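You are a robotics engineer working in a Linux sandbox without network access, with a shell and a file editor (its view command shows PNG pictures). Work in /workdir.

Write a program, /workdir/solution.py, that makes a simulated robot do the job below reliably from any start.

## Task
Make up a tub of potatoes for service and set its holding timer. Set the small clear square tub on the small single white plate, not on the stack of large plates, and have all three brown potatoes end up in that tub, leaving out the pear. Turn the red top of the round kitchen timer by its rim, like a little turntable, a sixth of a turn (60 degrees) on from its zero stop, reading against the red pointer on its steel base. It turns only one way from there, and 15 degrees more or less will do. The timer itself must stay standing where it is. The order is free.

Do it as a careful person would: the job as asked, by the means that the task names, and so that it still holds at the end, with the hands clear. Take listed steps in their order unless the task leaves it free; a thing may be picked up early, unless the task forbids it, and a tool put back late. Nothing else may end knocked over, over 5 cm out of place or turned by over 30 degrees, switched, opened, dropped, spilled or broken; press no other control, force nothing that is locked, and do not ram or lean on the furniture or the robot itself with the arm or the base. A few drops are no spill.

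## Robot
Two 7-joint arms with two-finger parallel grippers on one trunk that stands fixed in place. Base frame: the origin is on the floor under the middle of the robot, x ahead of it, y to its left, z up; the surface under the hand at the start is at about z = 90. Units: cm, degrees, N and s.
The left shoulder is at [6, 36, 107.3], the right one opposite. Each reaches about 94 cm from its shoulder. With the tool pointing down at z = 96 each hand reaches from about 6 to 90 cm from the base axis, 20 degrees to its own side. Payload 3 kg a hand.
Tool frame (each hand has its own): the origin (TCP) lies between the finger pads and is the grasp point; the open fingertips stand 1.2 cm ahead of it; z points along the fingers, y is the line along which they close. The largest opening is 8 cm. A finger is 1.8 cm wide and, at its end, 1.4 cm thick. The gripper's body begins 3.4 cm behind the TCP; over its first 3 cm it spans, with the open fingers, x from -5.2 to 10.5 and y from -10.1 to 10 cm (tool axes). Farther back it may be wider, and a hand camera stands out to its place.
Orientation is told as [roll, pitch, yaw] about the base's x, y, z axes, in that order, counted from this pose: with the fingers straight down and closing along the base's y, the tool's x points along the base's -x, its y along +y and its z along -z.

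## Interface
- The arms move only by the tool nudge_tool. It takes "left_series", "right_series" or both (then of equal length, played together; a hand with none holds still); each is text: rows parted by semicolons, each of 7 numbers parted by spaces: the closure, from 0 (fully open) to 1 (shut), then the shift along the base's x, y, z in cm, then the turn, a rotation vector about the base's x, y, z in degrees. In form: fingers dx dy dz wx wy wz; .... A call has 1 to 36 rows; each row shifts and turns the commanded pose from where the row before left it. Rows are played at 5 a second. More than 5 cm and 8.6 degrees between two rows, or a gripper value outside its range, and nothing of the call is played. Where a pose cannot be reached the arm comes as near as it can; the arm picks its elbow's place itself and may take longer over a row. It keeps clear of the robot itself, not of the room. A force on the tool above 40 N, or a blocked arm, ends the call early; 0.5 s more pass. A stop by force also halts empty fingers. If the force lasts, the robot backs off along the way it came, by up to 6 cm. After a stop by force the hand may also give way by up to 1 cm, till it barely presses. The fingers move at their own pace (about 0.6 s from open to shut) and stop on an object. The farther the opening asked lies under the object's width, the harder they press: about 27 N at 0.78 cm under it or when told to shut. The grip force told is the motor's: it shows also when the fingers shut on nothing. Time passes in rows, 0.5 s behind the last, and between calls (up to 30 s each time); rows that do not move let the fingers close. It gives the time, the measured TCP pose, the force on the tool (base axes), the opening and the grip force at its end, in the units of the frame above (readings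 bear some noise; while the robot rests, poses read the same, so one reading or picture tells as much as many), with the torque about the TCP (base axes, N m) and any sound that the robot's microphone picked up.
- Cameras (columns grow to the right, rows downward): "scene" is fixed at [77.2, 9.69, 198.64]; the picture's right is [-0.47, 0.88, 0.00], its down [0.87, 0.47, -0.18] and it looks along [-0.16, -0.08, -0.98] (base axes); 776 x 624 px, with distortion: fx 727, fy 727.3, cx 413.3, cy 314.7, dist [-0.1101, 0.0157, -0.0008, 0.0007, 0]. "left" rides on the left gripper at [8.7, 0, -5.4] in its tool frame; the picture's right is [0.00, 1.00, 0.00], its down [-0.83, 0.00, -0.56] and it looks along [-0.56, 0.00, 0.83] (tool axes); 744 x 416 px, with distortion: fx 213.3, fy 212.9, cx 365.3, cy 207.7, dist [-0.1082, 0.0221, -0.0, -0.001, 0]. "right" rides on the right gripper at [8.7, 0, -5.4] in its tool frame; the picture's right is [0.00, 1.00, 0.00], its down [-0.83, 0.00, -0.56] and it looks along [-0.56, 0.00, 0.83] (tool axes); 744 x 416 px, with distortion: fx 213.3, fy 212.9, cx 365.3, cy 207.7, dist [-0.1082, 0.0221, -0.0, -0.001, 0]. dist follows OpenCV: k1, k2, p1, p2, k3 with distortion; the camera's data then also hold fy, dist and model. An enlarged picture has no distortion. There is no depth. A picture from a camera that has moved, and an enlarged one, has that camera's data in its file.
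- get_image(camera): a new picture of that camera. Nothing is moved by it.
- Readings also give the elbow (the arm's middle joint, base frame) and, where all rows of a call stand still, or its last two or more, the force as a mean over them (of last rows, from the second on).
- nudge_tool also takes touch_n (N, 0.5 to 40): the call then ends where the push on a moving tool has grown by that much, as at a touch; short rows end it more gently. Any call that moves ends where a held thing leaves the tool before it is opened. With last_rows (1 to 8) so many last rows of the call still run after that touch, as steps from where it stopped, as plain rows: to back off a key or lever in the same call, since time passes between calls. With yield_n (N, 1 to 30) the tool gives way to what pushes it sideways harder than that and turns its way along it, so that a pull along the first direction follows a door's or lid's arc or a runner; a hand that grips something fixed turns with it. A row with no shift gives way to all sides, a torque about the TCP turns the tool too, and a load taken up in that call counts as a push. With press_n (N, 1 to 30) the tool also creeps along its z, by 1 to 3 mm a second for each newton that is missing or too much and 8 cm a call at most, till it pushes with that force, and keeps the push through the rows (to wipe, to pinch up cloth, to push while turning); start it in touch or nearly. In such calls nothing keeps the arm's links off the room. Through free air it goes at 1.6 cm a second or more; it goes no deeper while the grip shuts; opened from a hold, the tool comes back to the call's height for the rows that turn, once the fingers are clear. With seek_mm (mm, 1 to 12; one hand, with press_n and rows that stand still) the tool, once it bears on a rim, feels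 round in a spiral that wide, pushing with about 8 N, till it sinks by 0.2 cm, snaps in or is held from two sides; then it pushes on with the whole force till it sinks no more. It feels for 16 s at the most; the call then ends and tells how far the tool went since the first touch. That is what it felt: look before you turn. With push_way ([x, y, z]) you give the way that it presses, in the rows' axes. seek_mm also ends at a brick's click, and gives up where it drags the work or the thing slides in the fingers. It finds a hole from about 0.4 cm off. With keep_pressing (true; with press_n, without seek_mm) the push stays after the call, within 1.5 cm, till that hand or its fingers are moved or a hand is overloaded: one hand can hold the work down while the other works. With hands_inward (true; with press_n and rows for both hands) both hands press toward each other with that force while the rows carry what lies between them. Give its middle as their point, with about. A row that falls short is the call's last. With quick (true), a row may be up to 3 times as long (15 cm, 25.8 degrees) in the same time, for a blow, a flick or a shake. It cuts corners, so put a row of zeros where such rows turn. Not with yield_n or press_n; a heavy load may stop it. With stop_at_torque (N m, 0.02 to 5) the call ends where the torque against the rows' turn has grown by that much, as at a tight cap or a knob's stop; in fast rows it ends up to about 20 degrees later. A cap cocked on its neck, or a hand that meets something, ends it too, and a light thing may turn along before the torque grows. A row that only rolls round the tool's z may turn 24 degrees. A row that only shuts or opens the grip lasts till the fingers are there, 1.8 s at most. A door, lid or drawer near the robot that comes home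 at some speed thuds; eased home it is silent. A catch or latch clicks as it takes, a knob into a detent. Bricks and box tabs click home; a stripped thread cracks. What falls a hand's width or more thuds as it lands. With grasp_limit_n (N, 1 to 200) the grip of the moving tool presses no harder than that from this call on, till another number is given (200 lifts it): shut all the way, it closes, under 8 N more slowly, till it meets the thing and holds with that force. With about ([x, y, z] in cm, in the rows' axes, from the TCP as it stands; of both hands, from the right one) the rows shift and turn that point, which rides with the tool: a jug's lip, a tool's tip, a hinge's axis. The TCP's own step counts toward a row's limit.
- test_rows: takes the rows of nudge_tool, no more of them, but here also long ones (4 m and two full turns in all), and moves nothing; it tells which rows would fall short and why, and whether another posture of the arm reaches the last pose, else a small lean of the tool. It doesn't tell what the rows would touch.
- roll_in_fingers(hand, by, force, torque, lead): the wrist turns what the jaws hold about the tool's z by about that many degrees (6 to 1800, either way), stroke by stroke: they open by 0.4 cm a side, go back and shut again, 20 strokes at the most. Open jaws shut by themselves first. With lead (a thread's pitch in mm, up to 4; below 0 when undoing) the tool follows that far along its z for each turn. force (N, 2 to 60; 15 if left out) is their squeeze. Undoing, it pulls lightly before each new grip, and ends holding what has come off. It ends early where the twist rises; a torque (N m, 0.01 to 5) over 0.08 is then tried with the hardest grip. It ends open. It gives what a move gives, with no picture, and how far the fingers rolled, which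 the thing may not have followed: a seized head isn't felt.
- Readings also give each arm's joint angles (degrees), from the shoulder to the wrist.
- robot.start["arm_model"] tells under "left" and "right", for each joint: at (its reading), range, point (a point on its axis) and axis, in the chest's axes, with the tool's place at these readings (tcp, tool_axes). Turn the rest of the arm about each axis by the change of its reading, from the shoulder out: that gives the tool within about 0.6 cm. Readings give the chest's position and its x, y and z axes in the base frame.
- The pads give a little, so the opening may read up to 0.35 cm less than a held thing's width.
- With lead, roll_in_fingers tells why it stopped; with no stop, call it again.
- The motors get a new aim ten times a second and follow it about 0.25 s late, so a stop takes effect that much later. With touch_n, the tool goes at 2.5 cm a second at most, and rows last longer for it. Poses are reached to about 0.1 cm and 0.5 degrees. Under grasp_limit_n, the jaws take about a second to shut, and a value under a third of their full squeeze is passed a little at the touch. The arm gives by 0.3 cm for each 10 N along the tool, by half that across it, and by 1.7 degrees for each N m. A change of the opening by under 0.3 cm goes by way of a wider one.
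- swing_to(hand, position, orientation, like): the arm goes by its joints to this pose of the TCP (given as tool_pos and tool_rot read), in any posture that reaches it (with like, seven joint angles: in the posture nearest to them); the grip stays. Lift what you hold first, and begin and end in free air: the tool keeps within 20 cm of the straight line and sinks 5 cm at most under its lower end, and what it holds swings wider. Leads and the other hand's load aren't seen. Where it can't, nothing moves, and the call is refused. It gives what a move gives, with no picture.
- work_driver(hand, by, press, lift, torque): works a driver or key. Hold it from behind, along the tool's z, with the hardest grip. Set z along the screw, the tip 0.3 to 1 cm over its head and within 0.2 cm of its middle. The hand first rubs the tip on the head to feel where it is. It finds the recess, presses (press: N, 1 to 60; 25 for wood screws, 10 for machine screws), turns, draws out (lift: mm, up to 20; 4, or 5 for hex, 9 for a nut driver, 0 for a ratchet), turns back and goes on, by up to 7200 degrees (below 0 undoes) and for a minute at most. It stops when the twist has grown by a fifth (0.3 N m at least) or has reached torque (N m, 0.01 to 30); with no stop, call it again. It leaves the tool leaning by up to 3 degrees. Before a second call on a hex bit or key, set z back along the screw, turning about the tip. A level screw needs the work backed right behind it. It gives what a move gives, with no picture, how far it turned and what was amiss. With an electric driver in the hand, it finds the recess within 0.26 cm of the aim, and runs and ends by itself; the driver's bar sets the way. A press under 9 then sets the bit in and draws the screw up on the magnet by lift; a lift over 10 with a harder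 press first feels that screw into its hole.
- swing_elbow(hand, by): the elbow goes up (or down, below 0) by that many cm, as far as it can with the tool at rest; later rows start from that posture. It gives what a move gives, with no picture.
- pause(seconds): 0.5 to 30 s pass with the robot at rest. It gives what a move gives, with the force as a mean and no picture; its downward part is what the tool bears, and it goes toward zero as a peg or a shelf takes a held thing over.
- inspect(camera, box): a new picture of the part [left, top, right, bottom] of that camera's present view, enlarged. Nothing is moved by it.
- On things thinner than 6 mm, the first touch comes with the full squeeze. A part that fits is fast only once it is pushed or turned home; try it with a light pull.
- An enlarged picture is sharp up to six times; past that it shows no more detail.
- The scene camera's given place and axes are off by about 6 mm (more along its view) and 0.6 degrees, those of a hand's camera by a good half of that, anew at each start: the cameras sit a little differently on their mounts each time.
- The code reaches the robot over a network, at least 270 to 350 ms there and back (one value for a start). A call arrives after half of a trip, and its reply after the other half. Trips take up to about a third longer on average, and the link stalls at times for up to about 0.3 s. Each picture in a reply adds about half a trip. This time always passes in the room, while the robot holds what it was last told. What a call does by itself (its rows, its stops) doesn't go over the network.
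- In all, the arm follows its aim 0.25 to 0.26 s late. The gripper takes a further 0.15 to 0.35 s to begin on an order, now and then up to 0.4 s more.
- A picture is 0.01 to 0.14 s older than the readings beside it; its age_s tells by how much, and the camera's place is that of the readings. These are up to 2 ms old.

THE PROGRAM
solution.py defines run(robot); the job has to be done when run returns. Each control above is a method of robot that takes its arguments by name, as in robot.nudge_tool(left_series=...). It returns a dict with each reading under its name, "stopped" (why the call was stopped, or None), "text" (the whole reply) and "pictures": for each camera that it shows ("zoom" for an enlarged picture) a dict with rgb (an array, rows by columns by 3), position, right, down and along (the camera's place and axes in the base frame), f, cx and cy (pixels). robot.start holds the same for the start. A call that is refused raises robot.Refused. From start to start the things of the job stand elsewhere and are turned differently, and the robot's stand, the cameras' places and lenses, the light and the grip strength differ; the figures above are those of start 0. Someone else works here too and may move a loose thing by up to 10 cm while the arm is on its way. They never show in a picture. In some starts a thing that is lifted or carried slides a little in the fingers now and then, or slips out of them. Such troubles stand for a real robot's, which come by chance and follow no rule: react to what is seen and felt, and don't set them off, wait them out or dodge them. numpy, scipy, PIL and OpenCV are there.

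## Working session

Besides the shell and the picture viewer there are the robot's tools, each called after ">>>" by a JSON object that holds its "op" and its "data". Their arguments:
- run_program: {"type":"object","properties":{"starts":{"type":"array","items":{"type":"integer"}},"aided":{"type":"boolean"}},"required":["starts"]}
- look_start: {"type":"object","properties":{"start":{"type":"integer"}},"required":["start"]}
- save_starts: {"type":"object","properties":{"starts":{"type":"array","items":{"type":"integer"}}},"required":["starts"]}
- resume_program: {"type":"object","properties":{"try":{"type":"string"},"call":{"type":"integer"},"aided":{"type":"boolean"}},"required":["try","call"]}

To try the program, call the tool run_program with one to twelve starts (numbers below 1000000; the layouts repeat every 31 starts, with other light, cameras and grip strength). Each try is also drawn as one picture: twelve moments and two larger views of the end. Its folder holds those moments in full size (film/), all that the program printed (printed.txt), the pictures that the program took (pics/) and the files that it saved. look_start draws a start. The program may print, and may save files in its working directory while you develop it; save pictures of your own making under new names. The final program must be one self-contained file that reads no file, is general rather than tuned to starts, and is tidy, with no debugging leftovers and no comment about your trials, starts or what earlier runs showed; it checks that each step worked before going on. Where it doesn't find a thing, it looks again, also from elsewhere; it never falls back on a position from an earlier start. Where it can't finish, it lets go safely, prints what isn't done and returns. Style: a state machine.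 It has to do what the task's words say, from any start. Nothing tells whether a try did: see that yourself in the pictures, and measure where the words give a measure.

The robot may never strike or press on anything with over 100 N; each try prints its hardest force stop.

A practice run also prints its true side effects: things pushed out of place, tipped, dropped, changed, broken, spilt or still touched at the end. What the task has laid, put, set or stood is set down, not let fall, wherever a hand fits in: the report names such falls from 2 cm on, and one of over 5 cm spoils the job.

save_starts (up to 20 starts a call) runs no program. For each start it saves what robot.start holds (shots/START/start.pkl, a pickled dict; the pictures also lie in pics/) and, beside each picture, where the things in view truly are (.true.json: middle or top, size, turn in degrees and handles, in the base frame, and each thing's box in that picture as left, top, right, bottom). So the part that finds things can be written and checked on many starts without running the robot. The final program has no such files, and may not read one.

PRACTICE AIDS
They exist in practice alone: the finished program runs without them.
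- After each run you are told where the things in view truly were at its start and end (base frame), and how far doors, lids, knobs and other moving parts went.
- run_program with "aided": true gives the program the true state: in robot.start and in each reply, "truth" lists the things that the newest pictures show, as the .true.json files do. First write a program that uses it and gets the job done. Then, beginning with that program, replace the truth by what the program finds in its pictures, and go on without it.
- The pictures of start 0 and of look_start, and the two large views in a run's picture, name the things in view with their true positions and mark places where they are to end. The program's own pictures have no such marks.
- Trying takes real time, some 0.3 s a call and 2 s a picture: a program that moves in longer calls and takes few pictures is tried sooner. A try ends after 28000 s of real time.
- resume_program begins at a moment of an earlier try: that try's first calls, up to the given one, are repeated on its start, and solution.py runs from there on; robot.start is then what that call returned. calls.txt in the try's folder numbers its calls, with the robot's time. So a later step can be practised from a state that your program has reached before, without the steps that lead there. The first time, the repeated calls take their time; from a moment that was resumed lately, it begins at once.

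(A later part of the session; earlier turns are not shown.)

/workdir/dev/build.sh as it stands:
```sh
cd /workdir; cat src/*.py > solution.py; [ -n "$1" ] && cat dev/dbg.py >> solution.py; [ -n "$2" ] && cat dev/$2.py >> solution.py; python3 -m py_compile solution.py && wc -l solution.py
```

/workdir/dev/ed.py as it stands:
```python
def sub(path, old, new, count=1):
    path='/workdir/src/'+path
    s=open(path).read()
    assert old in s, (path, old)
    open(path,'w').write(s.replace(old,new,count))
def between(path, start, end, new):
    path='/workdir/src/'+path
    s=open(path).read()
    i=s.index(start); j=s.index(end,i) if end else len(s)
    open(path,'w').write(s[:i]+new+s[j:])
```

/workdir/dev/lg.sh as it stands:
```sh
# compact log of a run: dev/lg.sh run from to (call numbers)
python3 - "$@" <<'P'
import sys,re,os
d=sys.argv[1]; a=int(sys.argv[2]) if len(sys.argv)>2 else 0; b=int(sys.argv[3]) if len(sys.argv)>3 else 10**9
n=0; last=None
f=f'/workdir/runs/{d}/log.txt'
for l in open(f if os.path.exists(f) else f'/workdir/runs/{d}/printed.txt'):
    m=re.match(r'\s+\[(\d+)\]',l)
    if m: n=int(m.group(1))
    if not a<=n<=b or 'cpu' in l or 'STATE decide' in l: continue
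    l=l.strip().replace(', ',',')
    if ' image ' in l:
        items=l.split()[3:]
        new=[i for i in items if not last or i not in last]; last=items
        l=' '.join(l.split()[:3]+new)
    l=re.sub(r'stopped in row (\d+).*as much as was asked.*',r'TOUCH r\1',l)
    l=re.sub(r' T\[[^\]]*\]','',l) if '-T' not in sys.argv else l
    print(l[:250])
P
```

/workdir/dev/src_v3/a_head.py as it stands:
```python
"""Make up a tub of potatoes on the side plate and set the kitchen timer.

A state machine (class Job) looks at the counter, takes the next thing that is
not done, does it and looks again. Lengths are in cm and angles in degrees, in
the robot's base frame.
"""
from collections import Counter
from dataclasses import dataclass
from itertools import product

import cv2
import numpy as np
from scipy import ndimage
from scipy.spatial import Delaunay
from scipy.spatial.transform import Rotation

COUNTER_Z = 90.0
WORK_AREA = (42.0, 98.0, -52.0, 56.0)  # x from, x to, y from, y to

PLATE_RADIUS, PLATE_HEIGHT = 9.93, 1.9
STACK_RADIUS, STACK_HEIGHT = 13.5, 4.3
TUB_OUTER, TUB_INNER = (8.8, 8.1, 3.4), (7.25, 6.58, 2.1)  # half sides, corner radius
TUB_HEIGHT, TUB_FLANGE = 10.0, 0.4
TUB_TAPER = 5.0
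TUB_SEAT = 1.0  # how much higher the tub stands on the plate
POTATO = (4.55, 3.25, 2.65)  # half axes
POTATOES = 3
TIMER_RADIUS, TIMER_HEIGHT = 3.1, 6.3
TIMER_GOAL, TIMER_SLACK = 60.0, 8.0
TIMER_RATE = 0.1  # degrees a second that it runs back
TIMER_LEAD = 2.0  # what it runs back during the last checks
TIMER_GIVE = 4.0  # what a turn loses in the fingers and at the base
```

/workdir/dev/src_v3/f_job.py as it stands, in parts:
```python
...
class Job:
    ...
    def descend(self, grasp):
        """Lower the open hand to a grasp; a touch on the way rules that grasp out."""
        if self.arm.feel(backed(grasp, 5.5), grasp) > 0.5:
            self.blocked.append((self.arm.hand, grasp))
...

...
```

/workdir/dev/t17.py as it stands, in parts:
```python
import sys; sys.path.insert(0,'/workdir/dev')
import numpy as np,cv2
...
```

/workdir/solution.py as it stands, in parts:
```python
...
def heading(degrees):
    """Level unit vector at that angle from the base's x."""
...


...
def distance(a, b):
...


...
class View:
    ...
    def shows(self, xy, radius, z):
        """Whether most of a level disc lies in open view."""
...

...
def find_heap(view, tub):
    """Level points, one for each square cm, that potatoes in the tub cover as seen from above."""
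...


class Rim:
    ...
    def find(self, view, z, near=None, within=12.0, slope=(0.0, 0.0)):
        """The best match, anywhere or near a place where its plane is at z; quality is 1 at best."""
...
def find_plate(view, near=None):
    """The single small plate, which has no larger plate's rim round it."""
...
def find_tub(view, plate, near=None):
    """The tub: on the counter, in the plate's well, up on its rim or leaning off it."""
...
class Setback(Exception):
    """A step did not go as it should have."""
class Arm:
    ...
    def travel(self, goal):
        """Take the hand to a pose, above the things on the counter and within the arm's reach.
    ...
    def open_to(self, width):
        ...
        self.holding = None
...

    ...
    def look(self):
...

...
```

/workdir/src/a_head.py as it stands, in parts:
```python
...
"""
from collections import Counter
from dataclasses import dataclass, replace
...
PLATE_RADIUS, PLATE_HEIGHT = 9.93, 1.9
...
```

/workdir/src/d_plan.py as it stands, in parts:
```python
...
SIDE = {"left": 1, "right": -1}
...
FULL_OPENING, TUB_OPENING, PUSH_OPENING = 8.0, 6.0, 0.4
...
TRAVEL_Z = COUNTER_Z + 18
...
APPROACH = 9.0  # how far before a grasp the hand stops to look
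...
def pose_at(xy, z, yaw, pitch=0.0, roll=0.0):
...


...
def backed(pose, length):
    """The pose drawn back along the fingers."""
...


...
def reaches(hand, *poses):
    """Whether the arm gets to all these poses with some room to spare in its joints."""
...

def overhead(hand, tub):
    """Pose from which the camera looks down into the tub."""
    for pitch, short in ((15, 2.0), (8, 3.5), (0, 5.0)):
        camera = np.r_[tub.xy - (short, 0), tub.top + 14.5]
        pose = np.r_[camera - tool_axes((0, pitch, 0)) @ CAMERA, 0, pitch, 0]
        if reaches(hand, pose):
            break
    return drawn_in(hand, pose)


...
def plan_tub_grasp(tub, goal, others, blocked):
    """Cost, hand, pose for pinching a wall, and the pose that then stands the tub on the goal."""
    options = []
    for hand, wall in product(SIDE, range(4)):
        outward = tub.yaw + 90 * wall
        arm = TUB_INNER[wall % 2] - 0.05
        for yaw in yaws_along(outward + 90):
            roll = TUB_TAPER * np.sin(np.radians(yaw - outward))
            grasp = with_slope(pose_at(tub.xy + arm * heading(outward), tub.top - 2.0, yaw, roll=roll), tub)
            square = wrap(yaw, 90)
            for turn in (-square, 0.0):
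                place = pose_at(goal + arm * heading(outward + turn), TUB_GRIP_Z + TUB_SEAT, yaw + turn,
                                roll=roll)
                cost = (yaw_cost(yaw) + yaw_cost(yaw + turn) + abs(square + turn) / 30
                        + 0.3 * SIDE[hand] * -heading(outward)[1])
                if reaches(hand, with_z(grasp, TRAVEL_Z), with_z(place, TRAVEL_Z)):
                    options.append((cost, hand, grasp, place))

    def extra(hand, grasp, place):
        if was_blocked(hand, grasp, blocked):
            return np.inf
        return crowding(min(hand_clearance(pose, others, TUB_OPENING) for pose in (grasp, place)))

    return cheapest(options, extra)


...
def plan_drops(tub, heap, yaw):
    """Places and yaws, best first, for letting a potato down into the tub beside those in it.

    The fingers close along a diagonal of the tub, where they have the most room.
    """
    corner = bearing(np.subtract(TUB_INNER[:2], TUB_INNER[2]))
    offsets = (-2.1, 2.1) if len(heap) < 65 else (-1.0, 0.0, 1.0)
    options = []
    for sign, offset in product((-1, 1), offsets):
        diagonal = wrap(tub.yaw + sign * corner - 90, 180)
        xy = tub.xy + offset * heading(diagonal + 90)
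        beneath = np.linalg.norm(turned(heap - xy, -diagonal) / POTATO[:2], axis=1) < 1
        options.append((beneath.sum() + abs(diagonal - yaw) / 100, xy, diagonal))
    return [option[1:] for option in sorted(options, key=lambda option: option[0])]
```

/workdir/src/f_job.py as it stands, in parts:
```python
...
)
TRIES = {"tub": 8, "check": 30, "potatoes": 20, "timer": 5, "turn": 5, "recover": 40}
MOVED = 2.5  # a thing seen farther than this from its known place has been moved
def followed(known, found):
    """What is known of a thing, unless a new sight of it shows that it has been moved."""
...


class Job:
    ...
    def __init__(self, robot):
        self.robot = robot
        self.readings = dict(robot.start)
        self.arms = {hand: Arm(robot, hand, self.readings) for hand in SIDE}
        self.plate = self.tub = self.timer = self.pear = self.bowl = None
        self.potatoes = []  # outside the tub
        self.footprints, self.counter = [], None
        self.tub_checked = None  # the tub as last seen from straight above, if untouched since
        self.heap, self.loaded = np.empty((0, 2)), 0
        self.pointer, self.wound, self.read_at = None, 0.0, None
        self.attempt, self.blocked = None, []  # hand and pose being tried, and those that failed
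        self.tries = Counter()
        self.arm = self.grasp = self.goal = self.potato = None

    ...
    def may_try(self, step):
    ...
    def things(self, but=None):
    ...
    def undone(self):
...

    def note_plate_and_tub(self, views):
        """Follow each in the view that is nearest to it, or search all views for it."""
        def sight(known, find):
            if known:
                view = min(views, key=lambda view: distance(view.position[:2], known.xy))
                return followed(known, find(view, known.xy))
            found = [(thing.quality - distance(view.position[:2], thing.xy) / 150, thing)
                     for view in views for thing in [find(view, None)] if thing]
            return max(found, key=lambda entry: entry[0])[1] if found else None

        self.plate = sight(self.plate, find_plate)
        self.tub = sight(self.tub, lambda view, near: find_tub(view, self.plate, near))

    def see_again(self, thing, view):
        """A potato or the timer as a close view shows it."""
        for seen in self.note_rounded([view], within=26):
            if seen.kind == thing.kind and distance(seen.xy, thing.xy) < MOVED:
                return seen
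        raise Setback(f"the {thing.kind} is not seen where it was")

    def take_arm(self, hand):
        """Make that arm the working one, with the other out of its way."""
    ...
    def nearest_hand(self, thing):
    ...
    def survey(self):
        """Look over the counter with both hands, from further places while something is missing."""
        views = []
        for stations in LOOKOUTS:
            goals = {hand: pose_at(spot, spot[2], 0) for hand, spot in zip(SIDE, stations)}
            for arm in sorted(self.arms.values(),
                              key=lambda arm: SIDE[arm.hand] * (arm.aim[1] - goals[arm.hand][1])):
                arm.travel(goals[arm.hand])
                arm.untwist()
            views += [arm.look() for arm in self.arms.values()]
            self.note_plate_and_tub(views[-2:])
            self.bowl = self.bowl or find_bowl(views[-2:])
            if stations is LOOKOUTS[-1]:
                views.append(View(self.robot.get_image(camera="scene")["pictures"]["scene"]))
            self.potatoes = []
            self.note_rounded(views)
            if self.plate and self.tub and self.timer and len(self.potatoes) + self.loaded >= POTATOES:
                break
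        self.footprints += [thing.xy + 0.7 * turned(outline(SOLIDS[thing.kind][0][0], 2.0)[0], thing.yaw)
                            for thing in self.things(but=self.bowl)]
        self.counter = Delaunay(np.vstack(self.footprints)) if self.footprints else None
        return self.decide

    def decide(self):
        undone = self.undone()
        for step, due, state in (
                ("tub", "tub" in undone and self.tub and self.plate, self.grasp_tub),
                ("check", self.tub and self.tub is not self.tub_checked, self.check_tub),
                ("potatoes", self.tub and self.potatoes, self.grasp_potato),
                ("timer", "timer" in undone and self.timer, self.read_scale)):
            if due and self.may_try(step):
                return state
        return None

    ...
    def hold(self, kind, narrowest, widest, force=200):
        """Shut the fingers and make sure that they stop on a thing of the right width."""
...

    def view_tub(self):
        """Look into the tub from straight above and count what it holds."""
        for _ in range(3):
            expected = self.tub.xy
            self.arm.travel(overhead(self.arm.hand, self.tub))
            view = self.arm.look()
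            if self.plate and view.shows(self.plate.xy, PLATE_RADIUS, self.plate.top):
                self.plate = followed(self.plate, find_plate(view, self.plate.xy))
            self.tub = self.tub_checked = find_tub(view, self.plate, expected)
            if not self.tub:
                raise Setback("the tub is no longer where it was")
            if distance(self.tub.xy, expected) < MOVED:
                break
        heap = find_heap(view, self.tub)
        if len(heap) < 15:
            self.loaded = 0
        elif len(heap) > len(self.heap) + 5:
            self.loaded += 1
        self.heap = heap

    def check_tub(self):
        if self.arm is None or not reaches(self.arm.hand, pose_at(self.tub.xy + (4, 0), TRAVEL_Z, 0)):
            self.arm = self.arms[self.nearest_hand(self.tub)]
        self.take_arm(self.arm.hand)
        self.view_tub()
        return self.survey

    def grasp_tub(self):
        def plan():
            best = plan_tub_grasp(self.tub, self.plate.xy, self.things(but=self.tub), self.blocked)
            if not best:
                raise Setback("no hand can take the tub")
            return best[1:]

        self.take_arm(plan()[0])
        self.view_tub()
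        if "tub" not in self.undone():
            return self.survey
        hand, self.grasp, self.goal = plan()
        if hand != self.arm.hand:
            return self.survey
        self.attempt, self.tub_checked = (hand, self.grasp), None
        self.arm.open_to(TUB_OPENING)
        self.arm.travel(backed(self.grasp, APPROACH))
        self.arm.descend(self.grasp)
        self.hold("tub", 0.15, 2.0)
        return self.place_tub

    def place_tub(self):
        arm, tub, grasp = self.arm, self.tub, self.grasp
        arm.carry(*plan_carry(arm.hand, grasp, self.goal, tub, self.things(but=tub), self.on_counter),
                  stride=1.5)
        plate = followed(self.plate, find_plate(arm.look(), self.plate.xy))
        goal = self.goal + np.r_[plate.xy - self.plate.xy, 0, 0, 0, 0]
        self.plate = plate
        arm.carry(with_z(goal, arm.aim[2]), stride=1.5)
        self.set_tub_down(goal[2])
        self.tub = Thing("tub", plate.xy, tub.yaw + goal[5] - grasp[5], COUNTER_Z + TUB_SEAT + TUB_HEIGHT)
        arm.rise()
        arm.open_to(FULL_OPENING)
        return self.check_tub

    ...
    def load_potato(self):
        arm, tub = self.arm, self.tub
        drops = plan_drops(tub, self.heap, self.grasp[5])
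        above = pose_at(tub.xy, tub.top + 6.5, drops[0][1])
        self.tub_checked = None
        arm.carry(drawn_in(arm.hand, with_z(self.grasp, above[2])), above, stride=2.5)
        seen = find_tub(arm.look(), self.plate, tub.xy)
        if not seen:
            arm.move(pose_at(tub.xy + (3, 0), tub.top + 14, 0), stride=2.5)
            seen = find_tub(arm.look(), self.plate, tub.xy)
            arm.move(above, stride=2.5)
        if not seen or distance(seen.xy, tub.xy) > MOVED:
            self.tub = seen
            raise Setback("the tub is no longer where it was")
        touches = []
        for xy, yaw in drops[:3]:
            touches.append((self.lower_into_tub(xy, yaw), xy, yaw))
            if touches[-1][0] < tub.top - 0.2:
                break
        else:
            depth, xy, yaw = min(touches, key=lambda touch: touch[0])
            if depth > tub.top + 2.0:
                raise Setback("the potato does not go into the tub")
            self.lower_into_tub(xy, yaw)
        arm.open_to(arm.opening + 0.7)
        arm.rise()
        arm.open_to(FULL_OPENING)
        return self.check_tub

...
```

View /workdir/view/a.png

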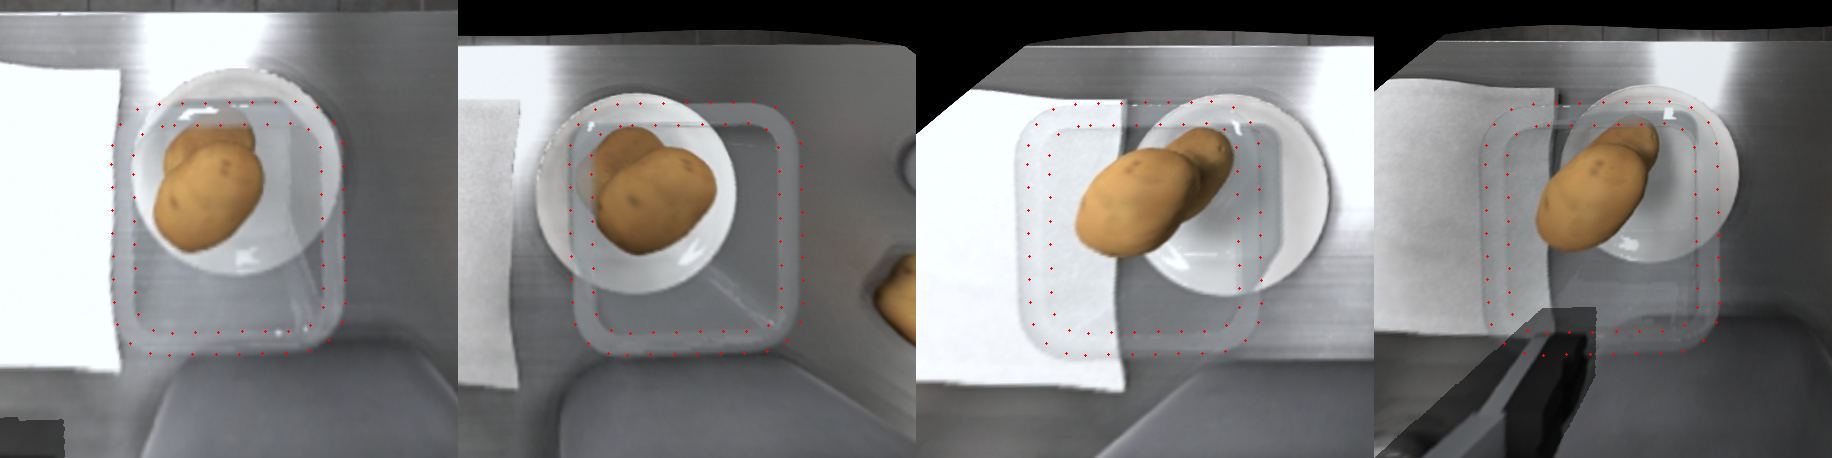

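```bash
cd /workdir; cat > /tmp/e.py <<'E'
import sys; sys.path.insert(0,'/workdir/dev')
from ed import *
sub('d_plan.py','''def overhead(hand, tub):
    """Pose from which the camera looks down into the tub."""''','''def overhead(hand, tub, aside):
    """Pose from which the camera looks down into the tub, that far to the left of its middle."""''')
sub('d_plan.py','tub.xy - (short, 0), tub.top','tub.xy + (-short, aside), tub.top')
sub('d_plan.py','''                        + 0.3 * SIDE[hand] * -heading(outward)[1])''','''                        - 0.3 * SIDE[hand] * heading(outward)[1] - SIDE[hand] * goal[1] / 40)''')
sub('f_job.py','"check": 30','"check": 25')
sub('f_job.py','''        self.heap, self.loaded =''','''        self.just_checked = False
        self.heap, self.loaded =''')
between('f_job.py','    def note_plate_and_tub','    def see_again','''    def note_plate_and_tub(self, views):
        """Follow each in the view that is nearest to it, or search the newest views for it."""
        def sight(known, find):
            if known:
                view = min(views, key=lambda view: distance(view.position[:2], known.xy))
                return followed(known, find(view, known.xy))
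            found = [(thing.quality - distance(view.position[:2], thing.xy) / 150, thing)
                     for view in views[-2:] for thing in [find(view, None)] if thing]
            return max(found, key=lambda entry: entry[0])[1] if found else None

        self.plate = sight(self.plate, find_plate)
        if not self.just_checked:
            self.tub = sight(self.tub, lambda view, near: find_tub(view, self.plate, near))

''')
sub('f_job.py','self.note_plate_and_tub(views[-2:])','self.note_plate_and_tub(views)')
sub('f_job.py','''        self.counter = Delaunay(np.vstack(self.footprints)) if self.footprints else None
''','''        self.counter = Delaunay(np.vstack(self.footprints)) if self.footprints else None
        self.just_checked = False
''')
sub('f_job.py','''                ("tub", "tub" in undone and self.tub and self.plate, self.grasp_tub),
                ("check", self.tub and self.tub is not self.tub_checked, self.check_tub),
''','''                ("check", self.tub and self.tub is not self.tub_checked, self.check_tub),
                ("tub", "tub" in undone and self.tub and self.plate, self.grasp_tub),
''')
between('f_job.py','    def view_tub(self):','    def place_tub','''    def check_tub(self):
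        """Look into the tub from above, and from a little aside if need be; count what it holds."""
        hand = self.nearest_hand(self.plate or self.tub)
        if not reaches(hand, pose_at(self.tub.xy + (4, 0), TRAVEL_Z, 0)):
            hand = self.nearest_hand(self.tub)
        arm, expected, asides = self.take_arm(hand), self.tub, deque((0.0, -6.0, 6.0))
        for _ in range(4):
            arm.travel(overhead(hand, expected, asides[0]))
            view = arm.look()
            if self.plate and view.shows(self.plate.xy, PLATE_RADIUS, self.plate.top):
                self.plate = followed(self.plate, find_plate(view, self.plate.xy))
            self.tub = self.tub_checked = find_tub(view, self.plate, expected.xy)
            if not self.tub:
                asides.rotate(-1)
            elif distance(self.tub.xy, expected.xy) < MOVED:
                break
            expected = self.tub or expected
        if not self.tub:
            raise Setback("the tub is not seen where it was")
        heap = find_heap(view, self.tub)
        if len(heap) < 15:
            self.loaded = 0
        elif len(heap) > len(self.heap) + 5:
            self.loaded += 1
        self.heap = heap
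        if self.plate and "tub" in self.undone() and self.may_try("tub"):
            return self.grasp_tub
        self.just_checked = True
        return self.survey

    def grasp_tub(self):
        plan = plan_tub_grasp(self.tub, self.plate.xy, self.things(but=self.tub), self.blocked)
        if not plan:
            raise Setback("no hand can take the tub")
        _, hand, self.grasp, self.goal = plan
        arm = self.take_arm(hand)
        self.attempt, self.tub_checked = (hand, self.grasp), None
        arm.open_to(TUB_OPENING)
        arm.travel(backed(self.grasp, APPROACH))
        arm.descend(self.grasp)
        self.hold("tub", 0.15, 2.0)
        return self.place_tub

''')
sub('a_head.py','import Counter','import Counter, deque')
E
python3 /tmp/e.py; bash dev/build.sh dbg; grep -n "view_tub" solution.py
```

```text
1447 solution.py
```

>>> {"op": "resume_program", "data": {"try": "014_start3205", "call": 108, "aided": true}}

```text
start 3205: the program ran to its end; ended at 918 s after 283 calls; force stops 0; side effects: none; picture: runs/016_start3205/film.png
truly, at the start (base frame, cm): clear tub middle [66.0, -2.0, 95.0], turned 180.0 degrees; side plate middle [64.0, -21.0, 91.0], turned 180.0 degrees; potato middle [68.8, 22.6, 92.6], turned -1.0 degrees; potato middle [58.0, 30.0, 92.6], turned 180.0 degrees; potato middle [71.8, 33.3, 92.6], turned -99.0 degrees; dial middle [61.9, 11.3, 94.8], turned to 0.0 degrees (shut 0.0, open 355.0); pear middle [60.0, 42.0, 94.9], turned 180.0 degrees
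truly, at the end (base frame, cm): clear tub middle [64.0, -21.4, 96.2], turned -180.0 degrees; side plate middle [64.1, -20.9, 91.0], turned 180.0 degrees; potato middle [61.5, -23.2, 93.9], turned -50.0 degrees; potato middle [66.6, -19.0, 95.2], turned -145.0 degrees; potato middle [62.2, -22.6, 99.3], turned 132.0 degrees; dial middle [61.7, 11.2, 94.8], turned to 59.1 degrees (shut 0.0, open 355.0); pear middle [60.0, 42.0, 94.9], turned 180.0 degrees; kitchen timer middle [61.7, 11.2, 91.7], turned 164.0 degrees; washing up bowl middle [94.0, -14.0, 97.5], turned -90.0 degrees
truly, parts that move: dial turns from 0 (shut) to 355 (open) degrees: 0 at the start, 0 to 63.3 on the way, 59.1 at the end; left clean ware counter sliding door slides from 0 (shut) to 590 (open) mm: 0 at the start, 0 to 0 on the way, 0 at the end
Setback: the potato does not go into the tub
Setback: the potato does not go into the tub
Setback: the potato does not go into the tub
Not done: not all potatoes are in the tub
```

```bash
cd /workdir; bash dev/lg.sh 016_start3205 15 150 | grep -v "stops so far" | grep -E "STATE (load|check|rec)|TOUCH|Setback|touch_n.: 2.5|image right .*potato" | cut -c1-200
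```

```text
STATE check_tub | loaded 0 heap 0 | plate(63.8,-21.2,0,q0.93) tub(64.0,-21.7,1,q0.75) timer(61.7,11.2,146,q0.98) pear(59.4,41.8,-161,q0.85) bowl(93.1,-14.2,0,q0.57) potato(74.5,7.7,149,q0.94)
[39] t382.2 l [70.61,2.54,93.12] [0.1,-0.3,-0.1] F[-0.4,-0.2,0.2] w6.15 q24,40,5 {'touch_n': 2.5} TOUCH r7
STATE load_potato | loaded 1 heap 83 | plate(63.8,-21.2,0,q0.93) tub(63.4,-22.0,1,q0.74) timer(61.7,11.2,91,q0.99) pear(59.4,41.8,-161,q0.84) bowl(93.1,-14.2,0,q0.57) potato(70.6,2.5,-178,q0.90)
[63] image right potato[63.3,-21.6,108.1]y131.0t172
[65] t438.5 r [63.9,-21.23,104.3] [0.1,-0.4,-48.5] F[0.2,0.0,-1.1] w6.15 q14,10,1 {'touch_n': 2.5} TOUCH r8
[67] t445.1 r [63.94,-22.51,104.48] [-0.2,0.1,49.9] F[0.6,0.1,-1.7] w6.15 q8,9,6 {'touch_n': 2.5} TOUCH r8
[69] t448.6 r [63.4,-21.94,104.56] [0.1,0.1,49.4] F[0.2,-0.4,-1.2] w6.15 q8,9,6 {'touch_n': 2.5} TOUCH r8
Setback: the potato does not go into the tub
STATE recover | loaded 1 heap 83 | plate(63.8,-21.2,0,q0.93) tub(63.4,-22.0,1,q0.74) timer(61.7,11.2,91,q0.99) pear(59.4,41.8,-161,q0.84) bowl(93.1,-14.2,0,q0.57) potato(70.6,2.5,-178,q0.90)
[72] t460.2 r [70.67,2.32,93.16] [0.0,-0.2,1.8] F[0.7,0.4,-0.5] w6.08 q27,45,5 {'touch_n': 2.5} TOUCH r26
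STATE check_tub | loaded 1 heap 83 | plate(63.8,-21.2,0,q0.93) tub(63.4,-22.0,1,q0.74) timer(61.8,11.2,-173,q0.98) pear(59.4,41.8,-161,q0.83) bowl(93.1,-14.2,0,q0.57) potato(70.8,2.8,-178,q0.97)
STATE load_potato | loaded 1 heap 85 | plate(63.8,-21.2,0,q0.93) tub(63.9,-21.8,2,q0.71) timer(61.7,11.2,166,q0.98) pear(59.4,41.8,-160,q0.82) bowl(93.1,-14.2,0,q0.57) potato(70.8,2.9,-177,q0.98)
[111] image right potato[64.0,-21.7,107.1]y139.0t168
[113] t544.9 r [64.41,-21.2,104.02] [0.0,0.0,-46.6] F[-0.3,0.0,-2.1] w6.31 q17,11,-3 {'touch_n': 2.5} TOUCH r6
[115] t551.2 r [64.38,-22.16,104.1] [0.3,0.1,51.1] F[0.0,-0.1,-0.7] w6.31 q10,11,4 {'touch_n': 2.5} TOUCH r6
[117] t554.5 r [63.88,-21.78,104.18] [-0.1,-0.1,51.1] F[0.2,1.5,-0.4] w6.31 q10,10,4 {'touch_n': 2.5} TOUCH r6
Setback: the potato does not go into the tub
STATE recover | loaded 1 heap 85 | plate(63.8,-21.2,0,q0.93) tub(63.9,-21.8,2,q0.71) timer(61.7,11.2,166,q0.98) pear(59.4,41.8,-160,q0.82) bowl(93.1,-14.2,0,q0.57) potato(70.8,2.9,-177,q0.98)
[120] t566.2 r [70.96,2.93,92.8] [-0.2,0.4,2.9] F[0.2,0.0,-1.9] w6.31 q29,48,3 {'touch_n': 2.5} TOUCH r25
STATE check_tub | loaded 1 heap 85 | plate(63.8,-21.2,0,q0.93) tub(63.9,-21.8,2,q0.71) timer(61.7,11.2,-178,q0.98) pear(59.4,41.8,-161,q0.85) bowl(93.1,-14.2,0,q0.57) potato(70.8,2.8,-177,q0.97)
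```

```bash
cd /workdir; cat > /tmp/e.py <<'E'
import sys; sys.path.insert(0,'/workdir/dev')
from ed import *
sub('d_plan.py','else (-1.0, 0.0, 1.0)','else (-2.4, -1.0, 0.0, 1.0, 2.4)')
sub('d_plan.py','options.append((beneath.sum() + abs(diagonal - yaw) / 100, xy, diagonal))','options.append((beneath.sum() + offset ** 2 + abs(diagonal - yaw) / 100, xy, diagonal))')
sub('f_job.py','in drops[:3]:','in drops[:4]:')
E
python3 /tmp/e.py; bash dev/build.sh dbg chaos
```

```text
1463 solution.py
```

>>> {"op": "run_program", "data": {"starts": [3205,3207,3208,3209,3210,3211,3212,3213,3214,3215], "aided": true}}

```text
start 3205: the program ran to its end; ended at 656 s after 223 calls; force stops 0; side effects: none; picture: runs/017_start3205/film.png
truly, at the start (base frame, cm): clear tub middle [66.0, -2.0, 95.0], turned 180.0 degrees; side plate middle [64.0, -21.0, 91.0], turned 180.0 degrees; potato middle [68.8, 22.6, 92.6], turned -1.0 degrees; potato middle [58.0, 30.0, 92.6], turned 180.0 degrees; potato middle [71.8, 33.3, 92.6], turned -99.0 degrees; dial middle [61.9, 11.3, 94.8], turned to 0.0 degrees (shut 0.0, open 355.0); pear middle [60.0, 42.0, 94.9], turned 180.0 degrees
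truly, at the end (base frame, cm): clear tub middle [63.9, -21.8, 96.2], turned 179.0 degrees; side plate middle [63.9, -21.1, 91.0], turned 180.0 degrees; potato middle [64.0, -21.1, 99.0], turned -45.0 degrees; potato middle [66.3, -19.8, 93.7], turned 137.0 degrees; potato middle [62.0, -24.0, 94.6], turned 133.0 degrees; dial middle [61.7, 11.1, 94.8], turned to 59.8 degrees (shut 0.0, open 355.0); kitchen timer middle [61.7, 11.1, 91.7], turned 162.0 degrees; pear middle [60.0, 42.0, 94.9], turned 180.0 degrees; drying cloth middle [68.9, -48.1, 90.3]; washing up bowl middle [94.0, -14.0, 97.5], turned -90.0 degrees
truly, parts that move: dial turns from 0 (shut) to 355 (open) degrees: 0 at the start, 0 to 62 on the way, 59.8 at the end; left clean ware counter sliding door slides from 0 (shut) to 590 (open) mm: 0 at the start, 0 to 0 on the way, 0 at the end
Setback: CHAOS drop in relay_potato at [ 70.1  21.4 100.3]
Setback: CHAOS drop in load_potato at [ 66.  -12.  108.4]
All done.

start 3207: the program ran to its end; ended at 503 s after 211 calls; force stops 0; side effects: none; picture: runs/017_start3207/film.png
truly, at the start (base frame, cm): clear tub middle [65.6, -0.4, 95.0], turned 91.0 degrees; side plate middle [69.0, -21.0, 91.0], turned 180.0 degrees; potato middle [76.5, 18.8, 92.6], turned 51.0 degrees; potato middle [64.1, 29.5, 92.6], turned 138.0 degrees; potato middle [77.0, 32.0, 92.6], turned 180.0 degrees; dial middle [60.0, 17.6, 94.8], turned to 0.0 degrees (shut 0.0, open 355.0); pear middle [65.0, 42.0, 94.9], turned 180.0 degrees; kitchen timer middle [60.0, 17.6, 91.7], turned 131.0 degrees
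truly, at the end (base frame, cm): clear tub middle [69.1, -20.9, 96.2], turned 92.0 degrees; side plate middle [69.0, -21.0, 91.0], turned -179.0 degrees; potato middle [67.2, -23.2, 94.2], turned -41.0 degrees; potato middle [68.3, -21.9, 98.7], turned 143.0 degrees; potato middle [70.8, -18.3, 94.5], turned 135.0 degrees; dial middle [59.8, 17.6, 94.8], turned to 61.9 degrees (shut 0.0, open 355.0); kitchen timer middle [59.8, 17.6, 91.7], turned 129.0 degrees; pear middle [65.0, 42.0, 94.9], turned 180.0 degrees; drying cloth middle [73.9, -48.1, 90.3]
truly, parts that move: dial turns from 0 (shut) to 355 (open) degrees: 0 at the start, 0 to 64.2 on the way, 61.9 at the end; left clean ware counter sliding door slides from 0 (shut) to 590 (open) mm: 0 at the start, 0 to 0 on the way, 0 at the end
Setback: CHAOS drop in relay_potato at [67.3 26.1 96.3]
Setback: CHAOS drop in load_potato at [ 67.   -0.3 107.5]
All done.

start 3208: the program ran to its end; ended at 632 s after 250 calls; force stops 0; side effects: none; picture: runs/017_start3208/film.png
truly, at the start (base frame, cm): clear tub middle [67.5, -3.1, 95.0], turned -85.0 degrees; side plate middle [69.0, -26.0, 91.0], turned 180.0 degrees; potato middle [75.4, 13.9, 92.6], turned -92.0 degrees; potato middle [62.3, 25.1, 92.6], turned 168.0 degrees; potato middle [76.3, 29.3, 92.6], turned 18.0 degrees; dial middle [62.7, 15.0, 94.8], turned to 0.0 degrees (shut 0.0, open 355.0); pear middle [65.0, 37.0, 94.9], turned 180.0 degrees; kitchen timer middle [62.7, 15.0, 91.7], turned 178.0 degrees
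truly, at the end (base frame, cm): clear tub middle [68.8, -26.8, 96.1], turned -88.0 degrees; side plate middle [68.9, -26.1, 91.0], turned -177.0 degrees; potato middle [67.4, -28.1, 94.2], turned 149.0 degrees; potato middle [68.5, -27.6, 98.8], turned 141.0 degrees; potato middle [71.2, -23.9, 94.6], turned -45.0 degrees; dial middle [62.6, 14.9, 94.8], turned to 61.5 degrees (shut 0.0, open 355.0); kitchen timer middle [62.6, 14.9, 91.7], turned 175.0 degrees; pear middle [65.0, 37.0, 94.9], turned 180.0 degrees
truly, parts that move: dial turns from 0 (shut) to 355 (open) degrees: 0 at the start, 0 to 63.6 on the way, 61.5 at the end; left clean ware counter sliding door slides from 0 (shut) to 590 (open) mm: 0 at the start, 0 to 0 on the way, 0 at the end
Setback: CHAOS drop in load_potato at [ 69.2  -4.4 107.5]
Setback: CHAOS drop in load_potato at [ 68.9  -9.6 107.5]
All done.

start 3209: the program ran to its end; ended at 564 s after 236 calls; force stops 0; side effects: none; picture: runs/017_start3209/film.png
truly, at the start (base frame, cm): clear tub middle [76.0, -7.0, 95.0], turned 180.0 degrees; side plate middle [74.0, -26.0, 91.0], turned 180.0 degrees; potato middle [76.5, 16.2, 92.6], turned -10.0 degrees; potato middle [68.0, 25.0, 92.6], turned 180.0 degrees; potato middle [82.0, 27.0, 92.6], turned 180.0 degrees; dial middle [71.7, 6.5, 94.8], turned to 0.0 degrees (shut 0.0, open 355.0); pear middle [70.0, 37.0, 94.9], turned 180.0 degrees; kitchen timer middle [71.7, 6.5, 91.7], turned 110.0 degrees
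truly, at the end (base frame, cm): clear tub middle [73.8, -26.1, 96.2], turned -178.0 degrees; side plate middle [73.9, -26.1, 91.0], turned -179.0 degrees; potato middle [72.1, -28.2, 93.9], turned -37.0 degrees; potato middle [75.7, -23.1, 94.4], turned 178.0 degrees; potato middle [96.5, 41.8, 92.4], turned 132.0 degrees; dial middle [71.5, 6.4, 94.8], turned to 58.6 degrees (shut 0.0, open 355.0); kitchen timer middle [71.5, 6.4, 91.7], turned 108.0 degrees; pear middle [70.0, 37.0, 94.9], turned 180.0 degrees
truly, parts that move: dial turns from 0 (shut) to 355 (open) degrees: 0 at the start, 0 to 62.9 on the way, 58.6 at the end; left clean ware counter sliding door slides from 0 (shut) to 590 (open) mm: 0 at the start, 0 to 0 on the way, 0 at the end
Setback: CHAOS drop in relay_potato at [ 78.5  18.1 101.3]
Setback: CHAOS drop in relay_potato at [ 74.8   9.9 101.3]
Not done: not all potatoes are in the tub

start 3210: the program ran to its end; ended at 719 s after 231 calls; force stops 0; side effects: none; picture: runs/017_start3210/film.png
truly, at the start (base frame, cm): clear tub middle [71.0, -2.0, 95.0], turned -180.0 degrees; side plate middle [69.0, -21.0, 91.0], turned -180.0 degrees; potato middle [75.2, 22.1, 92.6], turned -5.0 degrees; potato middle [62.3, 28.9, 92.6], turned -101.0 degrees; potato middle [77.0, 32.0, 92.6], turned -180.0 degrees; dial middle [66.1, 11.6, 94.8], turned to 0.0 degrees (shut 0.0, open 355.0); pear middle [65.0, 42.0, 94.9], turned 180.0 degrees; kitchen timer middle [66.1, 11.6, 91.7], turned -162.0 degrees
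truly, at the end (base frame, cm): clear tub middle [69.0, -21.5, 96.2], turned 180.0 degrees; side plate middle [69.0, -21.1, 91.0], turned 180.0 degrees; potato middle [66.3, -20.1, 94.2], turned 59.0 degrees; potato middle [70.0, -19.7, 98.6], turned -123.0 degrees; potato middle [71.5, -23.5, 94.4], turned -141.0 degrees; dial middle [66.4, 11.8, 94.8], turned to 61.7 degrees (shut 0.0, open 355.0); kitchen timer middle [66.4, 11.8, 91.7], turned -172.0 degrees; pear middle [65.0, 42.0, 94.9], turned 180.0 degrees; drying cloth middle [73.9, -48.1, 90.3]
truly, parts that move: dial turns from 0 (shut) to 355 (open) degrees: 0 at the start, 0 to 63.8 on the way, 61.7 at the end; left clean ware counter sliding door slides from 0 (shut) to 590 (open) mm: 0 at the start, 0 to 0 on the way, 0 at the end
Setback: CHAOS drop in relay_potato at [ 65.2  19.  101.3]
Setback: CHAOS drop in relay_potato at [ 66.6  11.9 101.6]
Setback: the potato is not seen where it was
Setback: the potato is not seen where it was
All done.

start 3211: the program ran to its end; ended at 659 s after 208 calls; force stops 0; side effects: none; picture: runs/017_start3211/film.png
truly, at the start (base frame, cm): clear tub middle [67.9, 0.5, 95.0], turned -99.0 degrees; side plate middle [74.0, -21.0, 91.0], turned -180.0 degrees; potato middle [80.7, 22.0, 92.6], turned -169.0 degrees; potato middle [66.8, 28.6, 92.6], turned -120.0 degrees; potato middle [82.0, 32.0, 92.6], turned -180.0 degrees; dial middle [70.2, 17.2, 94.8], turned to 0.0 degrees (shut 0.0, open 355.0); pear middle [70.0, 42.0, 94.9], turned 180.0 degrees; kitchen timer middle [70.2, 17.2, 91.7], turned -160.0 degrees
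truly, at the end (base frame, cm): clear tub middle [74.2, -20.9, 96.2], turned -88.0 degrees; side plate middle [74.0, -21.1, 91.0], turned -178.0 degrees; potato middle [76.3, -18.2, 94.7], turned 148.0 degrees; potato middle [73.7, -21.5, 99.3], turned 131.0 degrees; potato middle [72.5, -23.2, 94.1], turned 133.0 degrees; dial middle [70.3, 17.6, 94.8], turned to 63.3 degrees (shut 0.0, open 355.0); kitchen timer middle [70.3, 17.6, 91.7], turned -159.0 degrees; pear middle [70.0, 42.0, 94.9], turned 180.0 degrees
truly, parts that move: dial turns from 0 (shut) to 355 (open) degrees: 0 at the start, 0 to 65.6 on the way, 63.3 at the end; left clean ware counter sliding door slides from 0 (shut) to 590 (open) mm: 0 at the start, 0 to 0 on the way, 0 at the end
Setback: CHAOS drop in relay_potato at [ 67.2  14.2 101.3]
Setback: CHAOS drop in relay_potato at [ 74.9   9.7 100.6]
All done.

start 3212: the program ran to its end; ended at 605 s after 194 calls; force stops 0; side effects: none; picture: runs/017_start3212/film.png
truly, at the start (base frame, cm): clear tub middle [65.1, -0.1, 95.0], turned -174.0 degrees; side plate middle [69.0, -21.0, 91.0], turned 180.0 degrees; potato middle [76.8, 17.2, 92.6], turned -95.0 degrees; potato middle [61.2, 29.3, 92.6], turned -135.0 degrees; potato middle [77.0, 32.0, 92.6], turned 180.0 degrees; dial middle [66.6, 17.1, 94.8], turned to 0.0 degrees (shut 0.0, open 355.0); pear middle [65.0, 42.0, 94.9], turned 180.0 degrees; kitchen timer middle [66.6, 17.1, 91.7], turned -161.0 degrees
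truly, at the end (base frame, cm): clear tub middle [69.4, -21.2, 96.2], turned 175.0 degrees; side plate middle [69.0, -21.1, 91.0], turned 180.0 degrees; potato middle [72.6, -19.7, 95.0], turned 136.0 degrees; potato middle [71.0, -23.7, 99.0], turned 127.0 degrees; potato middle [67.1, -22.6, 94.2], turned 116.0 degrees; dial middle [66.7, 17.1, 94.8], turned to 59.0 degrees (shut 0.0, open 355.0); kitchen timer middle [66.7, 17.1, 91.7], turned -166.0 degrees; pear middle [65.0, 42.0, 94.9], turned 180.0 degrees; drying cloth middle [73.9, -48.1, 90.3]
truly, parts that move: dial turns from 0 (shut) to 355 (open) degrees: 0 at the start, 0 to 61.1 on the way, 59 at the end; left clean ware counter sliding door slides from 0 (shut) to 590 (open) mm: 0 at the start, 0 to 0 on the way, 0 at the end
Setback: CHAOS drop in relay_potato at [ 62.4  13.2 101.3]
Setback: CHAOS drop in relay_potato at [74.4 13.9 99.3]
All done.

start 3213: the program ran to its end; ended at 745 s after 233 calls; force stops 0; side effects: none; picture: runs/017_start3213/film.png
truly, at the start (base frame, cm): clear tub middle [70.8, -2.5, 95.0], turned 0.0 degrees; side plate middle [65.1, -24.1, 91.0], turned 172.0 degrees; potato middle [76.4, 16.1, 92.6], turned -19.0 degrees; potato middle [63.0, 25.0, 92.6], turned 180.0 degrees; potato middle [75.4, 27.3, 92.6], turned -22.0 degrees; dial middle [63.7, 14.9, 94.8], turned to 0.0 degrees (shut 0.0, open 355.0); pear middle [65.0, 37.0, 94.9], turned 180.0 degrees; kitchen timer middle [63.7, 14.9, 91.7], turned 114.0 degrees
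truly, at the end (base frame, cm): clear tub middle [64.8, -24.6, 96.2], turned -2.0 degrees; side plate middle [65.0, -24.2, 91.0], turned 171.0 degrees; potato middle [63.2, -23.0, 98.2], turned -47.0 degrees; potato middle [67.1, -22.7, 94.1], turned 149.0 degrees; potato middle [62.3, -26.4, 94.3], turned -42.0 degrees; dial middle [63.5, 14.9, 94.8], turned to 62.0 degrees (shut 0.0, open 355.0); kitchen timer middle [63.5, 14.9, 91.7], turned 112.0 degrees; pear middle [65.0, 37.0, 94.9], turned 180.0 degrees
truly, parts that move: dial turns from 0 (shut) to 355 (open) degrees: 0 at the start, 0 to 64.2 on the way, 62 at the end; left clean ware counter sliding door slides from 0 (shut) to 590 (open) mm: 0 at the start, 0 to 0 on the way, 0 at the end
Setback: CHAOS drop in load_potato at [ 66.9 -11.9 107.5]
Setback: CHAOS drop in load_potato at [ 70.1  -7.  107.5]
All done.

start 3214: the program ran to its end; ended at 624 s after 211 calls; force stops 0; side effects: none; picture: runs/017_start3214/film.png
truly, at the start (base frame, cm): clear tub middle [71.0, -7.0, 95.0], turned 180.0 degrees; side plate middle [69.0, -26.0, 91.0], turned 180.0 degrees; potato middle [75.5, 11.5, 92.6], turned -99.0 degrees; potato middle [59.8, 24.1, 92.6], turned -139.0 degrees; potato middle [77.0, 27.0, 92.6], turned 180.0 degrees; dial middle [56.5, 6.9, 94.8], turned to 0.0 degrees (shut 0.0, open 355.0); kitchen timer middle [56.5, 6.9, 91.7], turned -81.0 degrees; pear middle [65.0, 37.0, 94.9], turned 180.0 degrees
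truly, at the end (base frame, cm): clear tub middle [69.0, -26.5, 96.2], turned -177.0 degrees; side plate middle [69.0, -26.2, 91.0], turned -179.0 degrees; potato middle [69.6, -26.8, 99.0], turned -132.0 degrees; potato middle [71.9, -28.3, 94.3], turned -119.0 degrees; potato middle [66.7, -24.8, 94.4], turned -133.0 degrees; dial middle [56.6, 6.7, 94.8], turned to 60.2 degrees (shut 0.0, open 355.0); pear middle [65.0, 37.0, 94.9], turned 180.0 degrees; kitchen timer middle [56.6, 6.7, 91.7], turned -85.0 degrees
truly, parts that move: dial turns from 0 (shut) to 355 (open) degrees: 0 at the start, 0 to 62.3 on the way, 60.2 at the end; left clean ware counter sliding door slides from 0 (shut) to 590 (open) mm: 0 at the start, 0 to 0 on the way, 0 at the end
Setback: CHAOS drop in relay_potato at [72.6  6.2 95.3]
Setback: CHAOS drop in load_potato at [ 69.7  -9.4 108.4]
All done.

start 3215: the program ran to its end; ended at 726 s after 248 calls; force stops 0; side effects: none; picture: runs/017_start3215/film.png
truly, at the start (base frame, cm): clear tub middle [76.0, -12.0, 95.0], turned 180.0 degrees; side plate middle [74.0, -31.0, 91.0], turned 180.0 degrees; potato middle [80.6, 5.3, 92.6], turned -176.0 degrees; potato middle [68.0, 20.0, 92.6], turned 180.0 degrees; potato middle [82.0, 22.0, 92.6], turned 180.0 degrees; dial middle [70.4, 10.2, 94.8], turned to 0.0 degrees (shut 0.0, open 355.0); pear middle [70.0, 32.0, 94.9], turned 180.0 degrees; kitchen timer middle [70.4, 10.2, 91.7], turned 103.0 degrees
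truly, at the end (base frame, cm): clear tub middle [74.3, -31.9, 96.1], turned -179.0 degrees; side plate middle [74.3, -31.0, 91.0], turned -178.0 degrees; potato middle [74.1, -31.9, 99.0], turned 133.0 degrees; potato middle [71.8, -33.4, 94.3], turned 138.0 degrees; potato middle [77.0, -30.2, 94.2], turned 127.0 degrees; dial middle [69.8, 10.0, 94.8], turned to 60.7 degrees (shut 0.0, open 355.0); pear middle [70.0, 32.0, 94.9], turned 180.0 degrees; kitchen timer middle [69.8, 10.0, 91.7], turned 101.0 degrees
truly, parts that move: dial turns from 0 (shut) to 355 (open) degrees: 0 at the start, 0 to 63.2 on the way, 60.7 at the end; left clean ware counter sliding door slides from 0 (shut) to 590 (open) mm: 0 at the start, 0 to 0 on the way, 0 at the end
Setback: the hand met something on its way down
Setback: CHAOS drop in relay_potato at [ 76.8  10.8 101.3]
Setback: CHAOS drop in load_potato at [ 72.2 -12.8 108.4]
All done.
```

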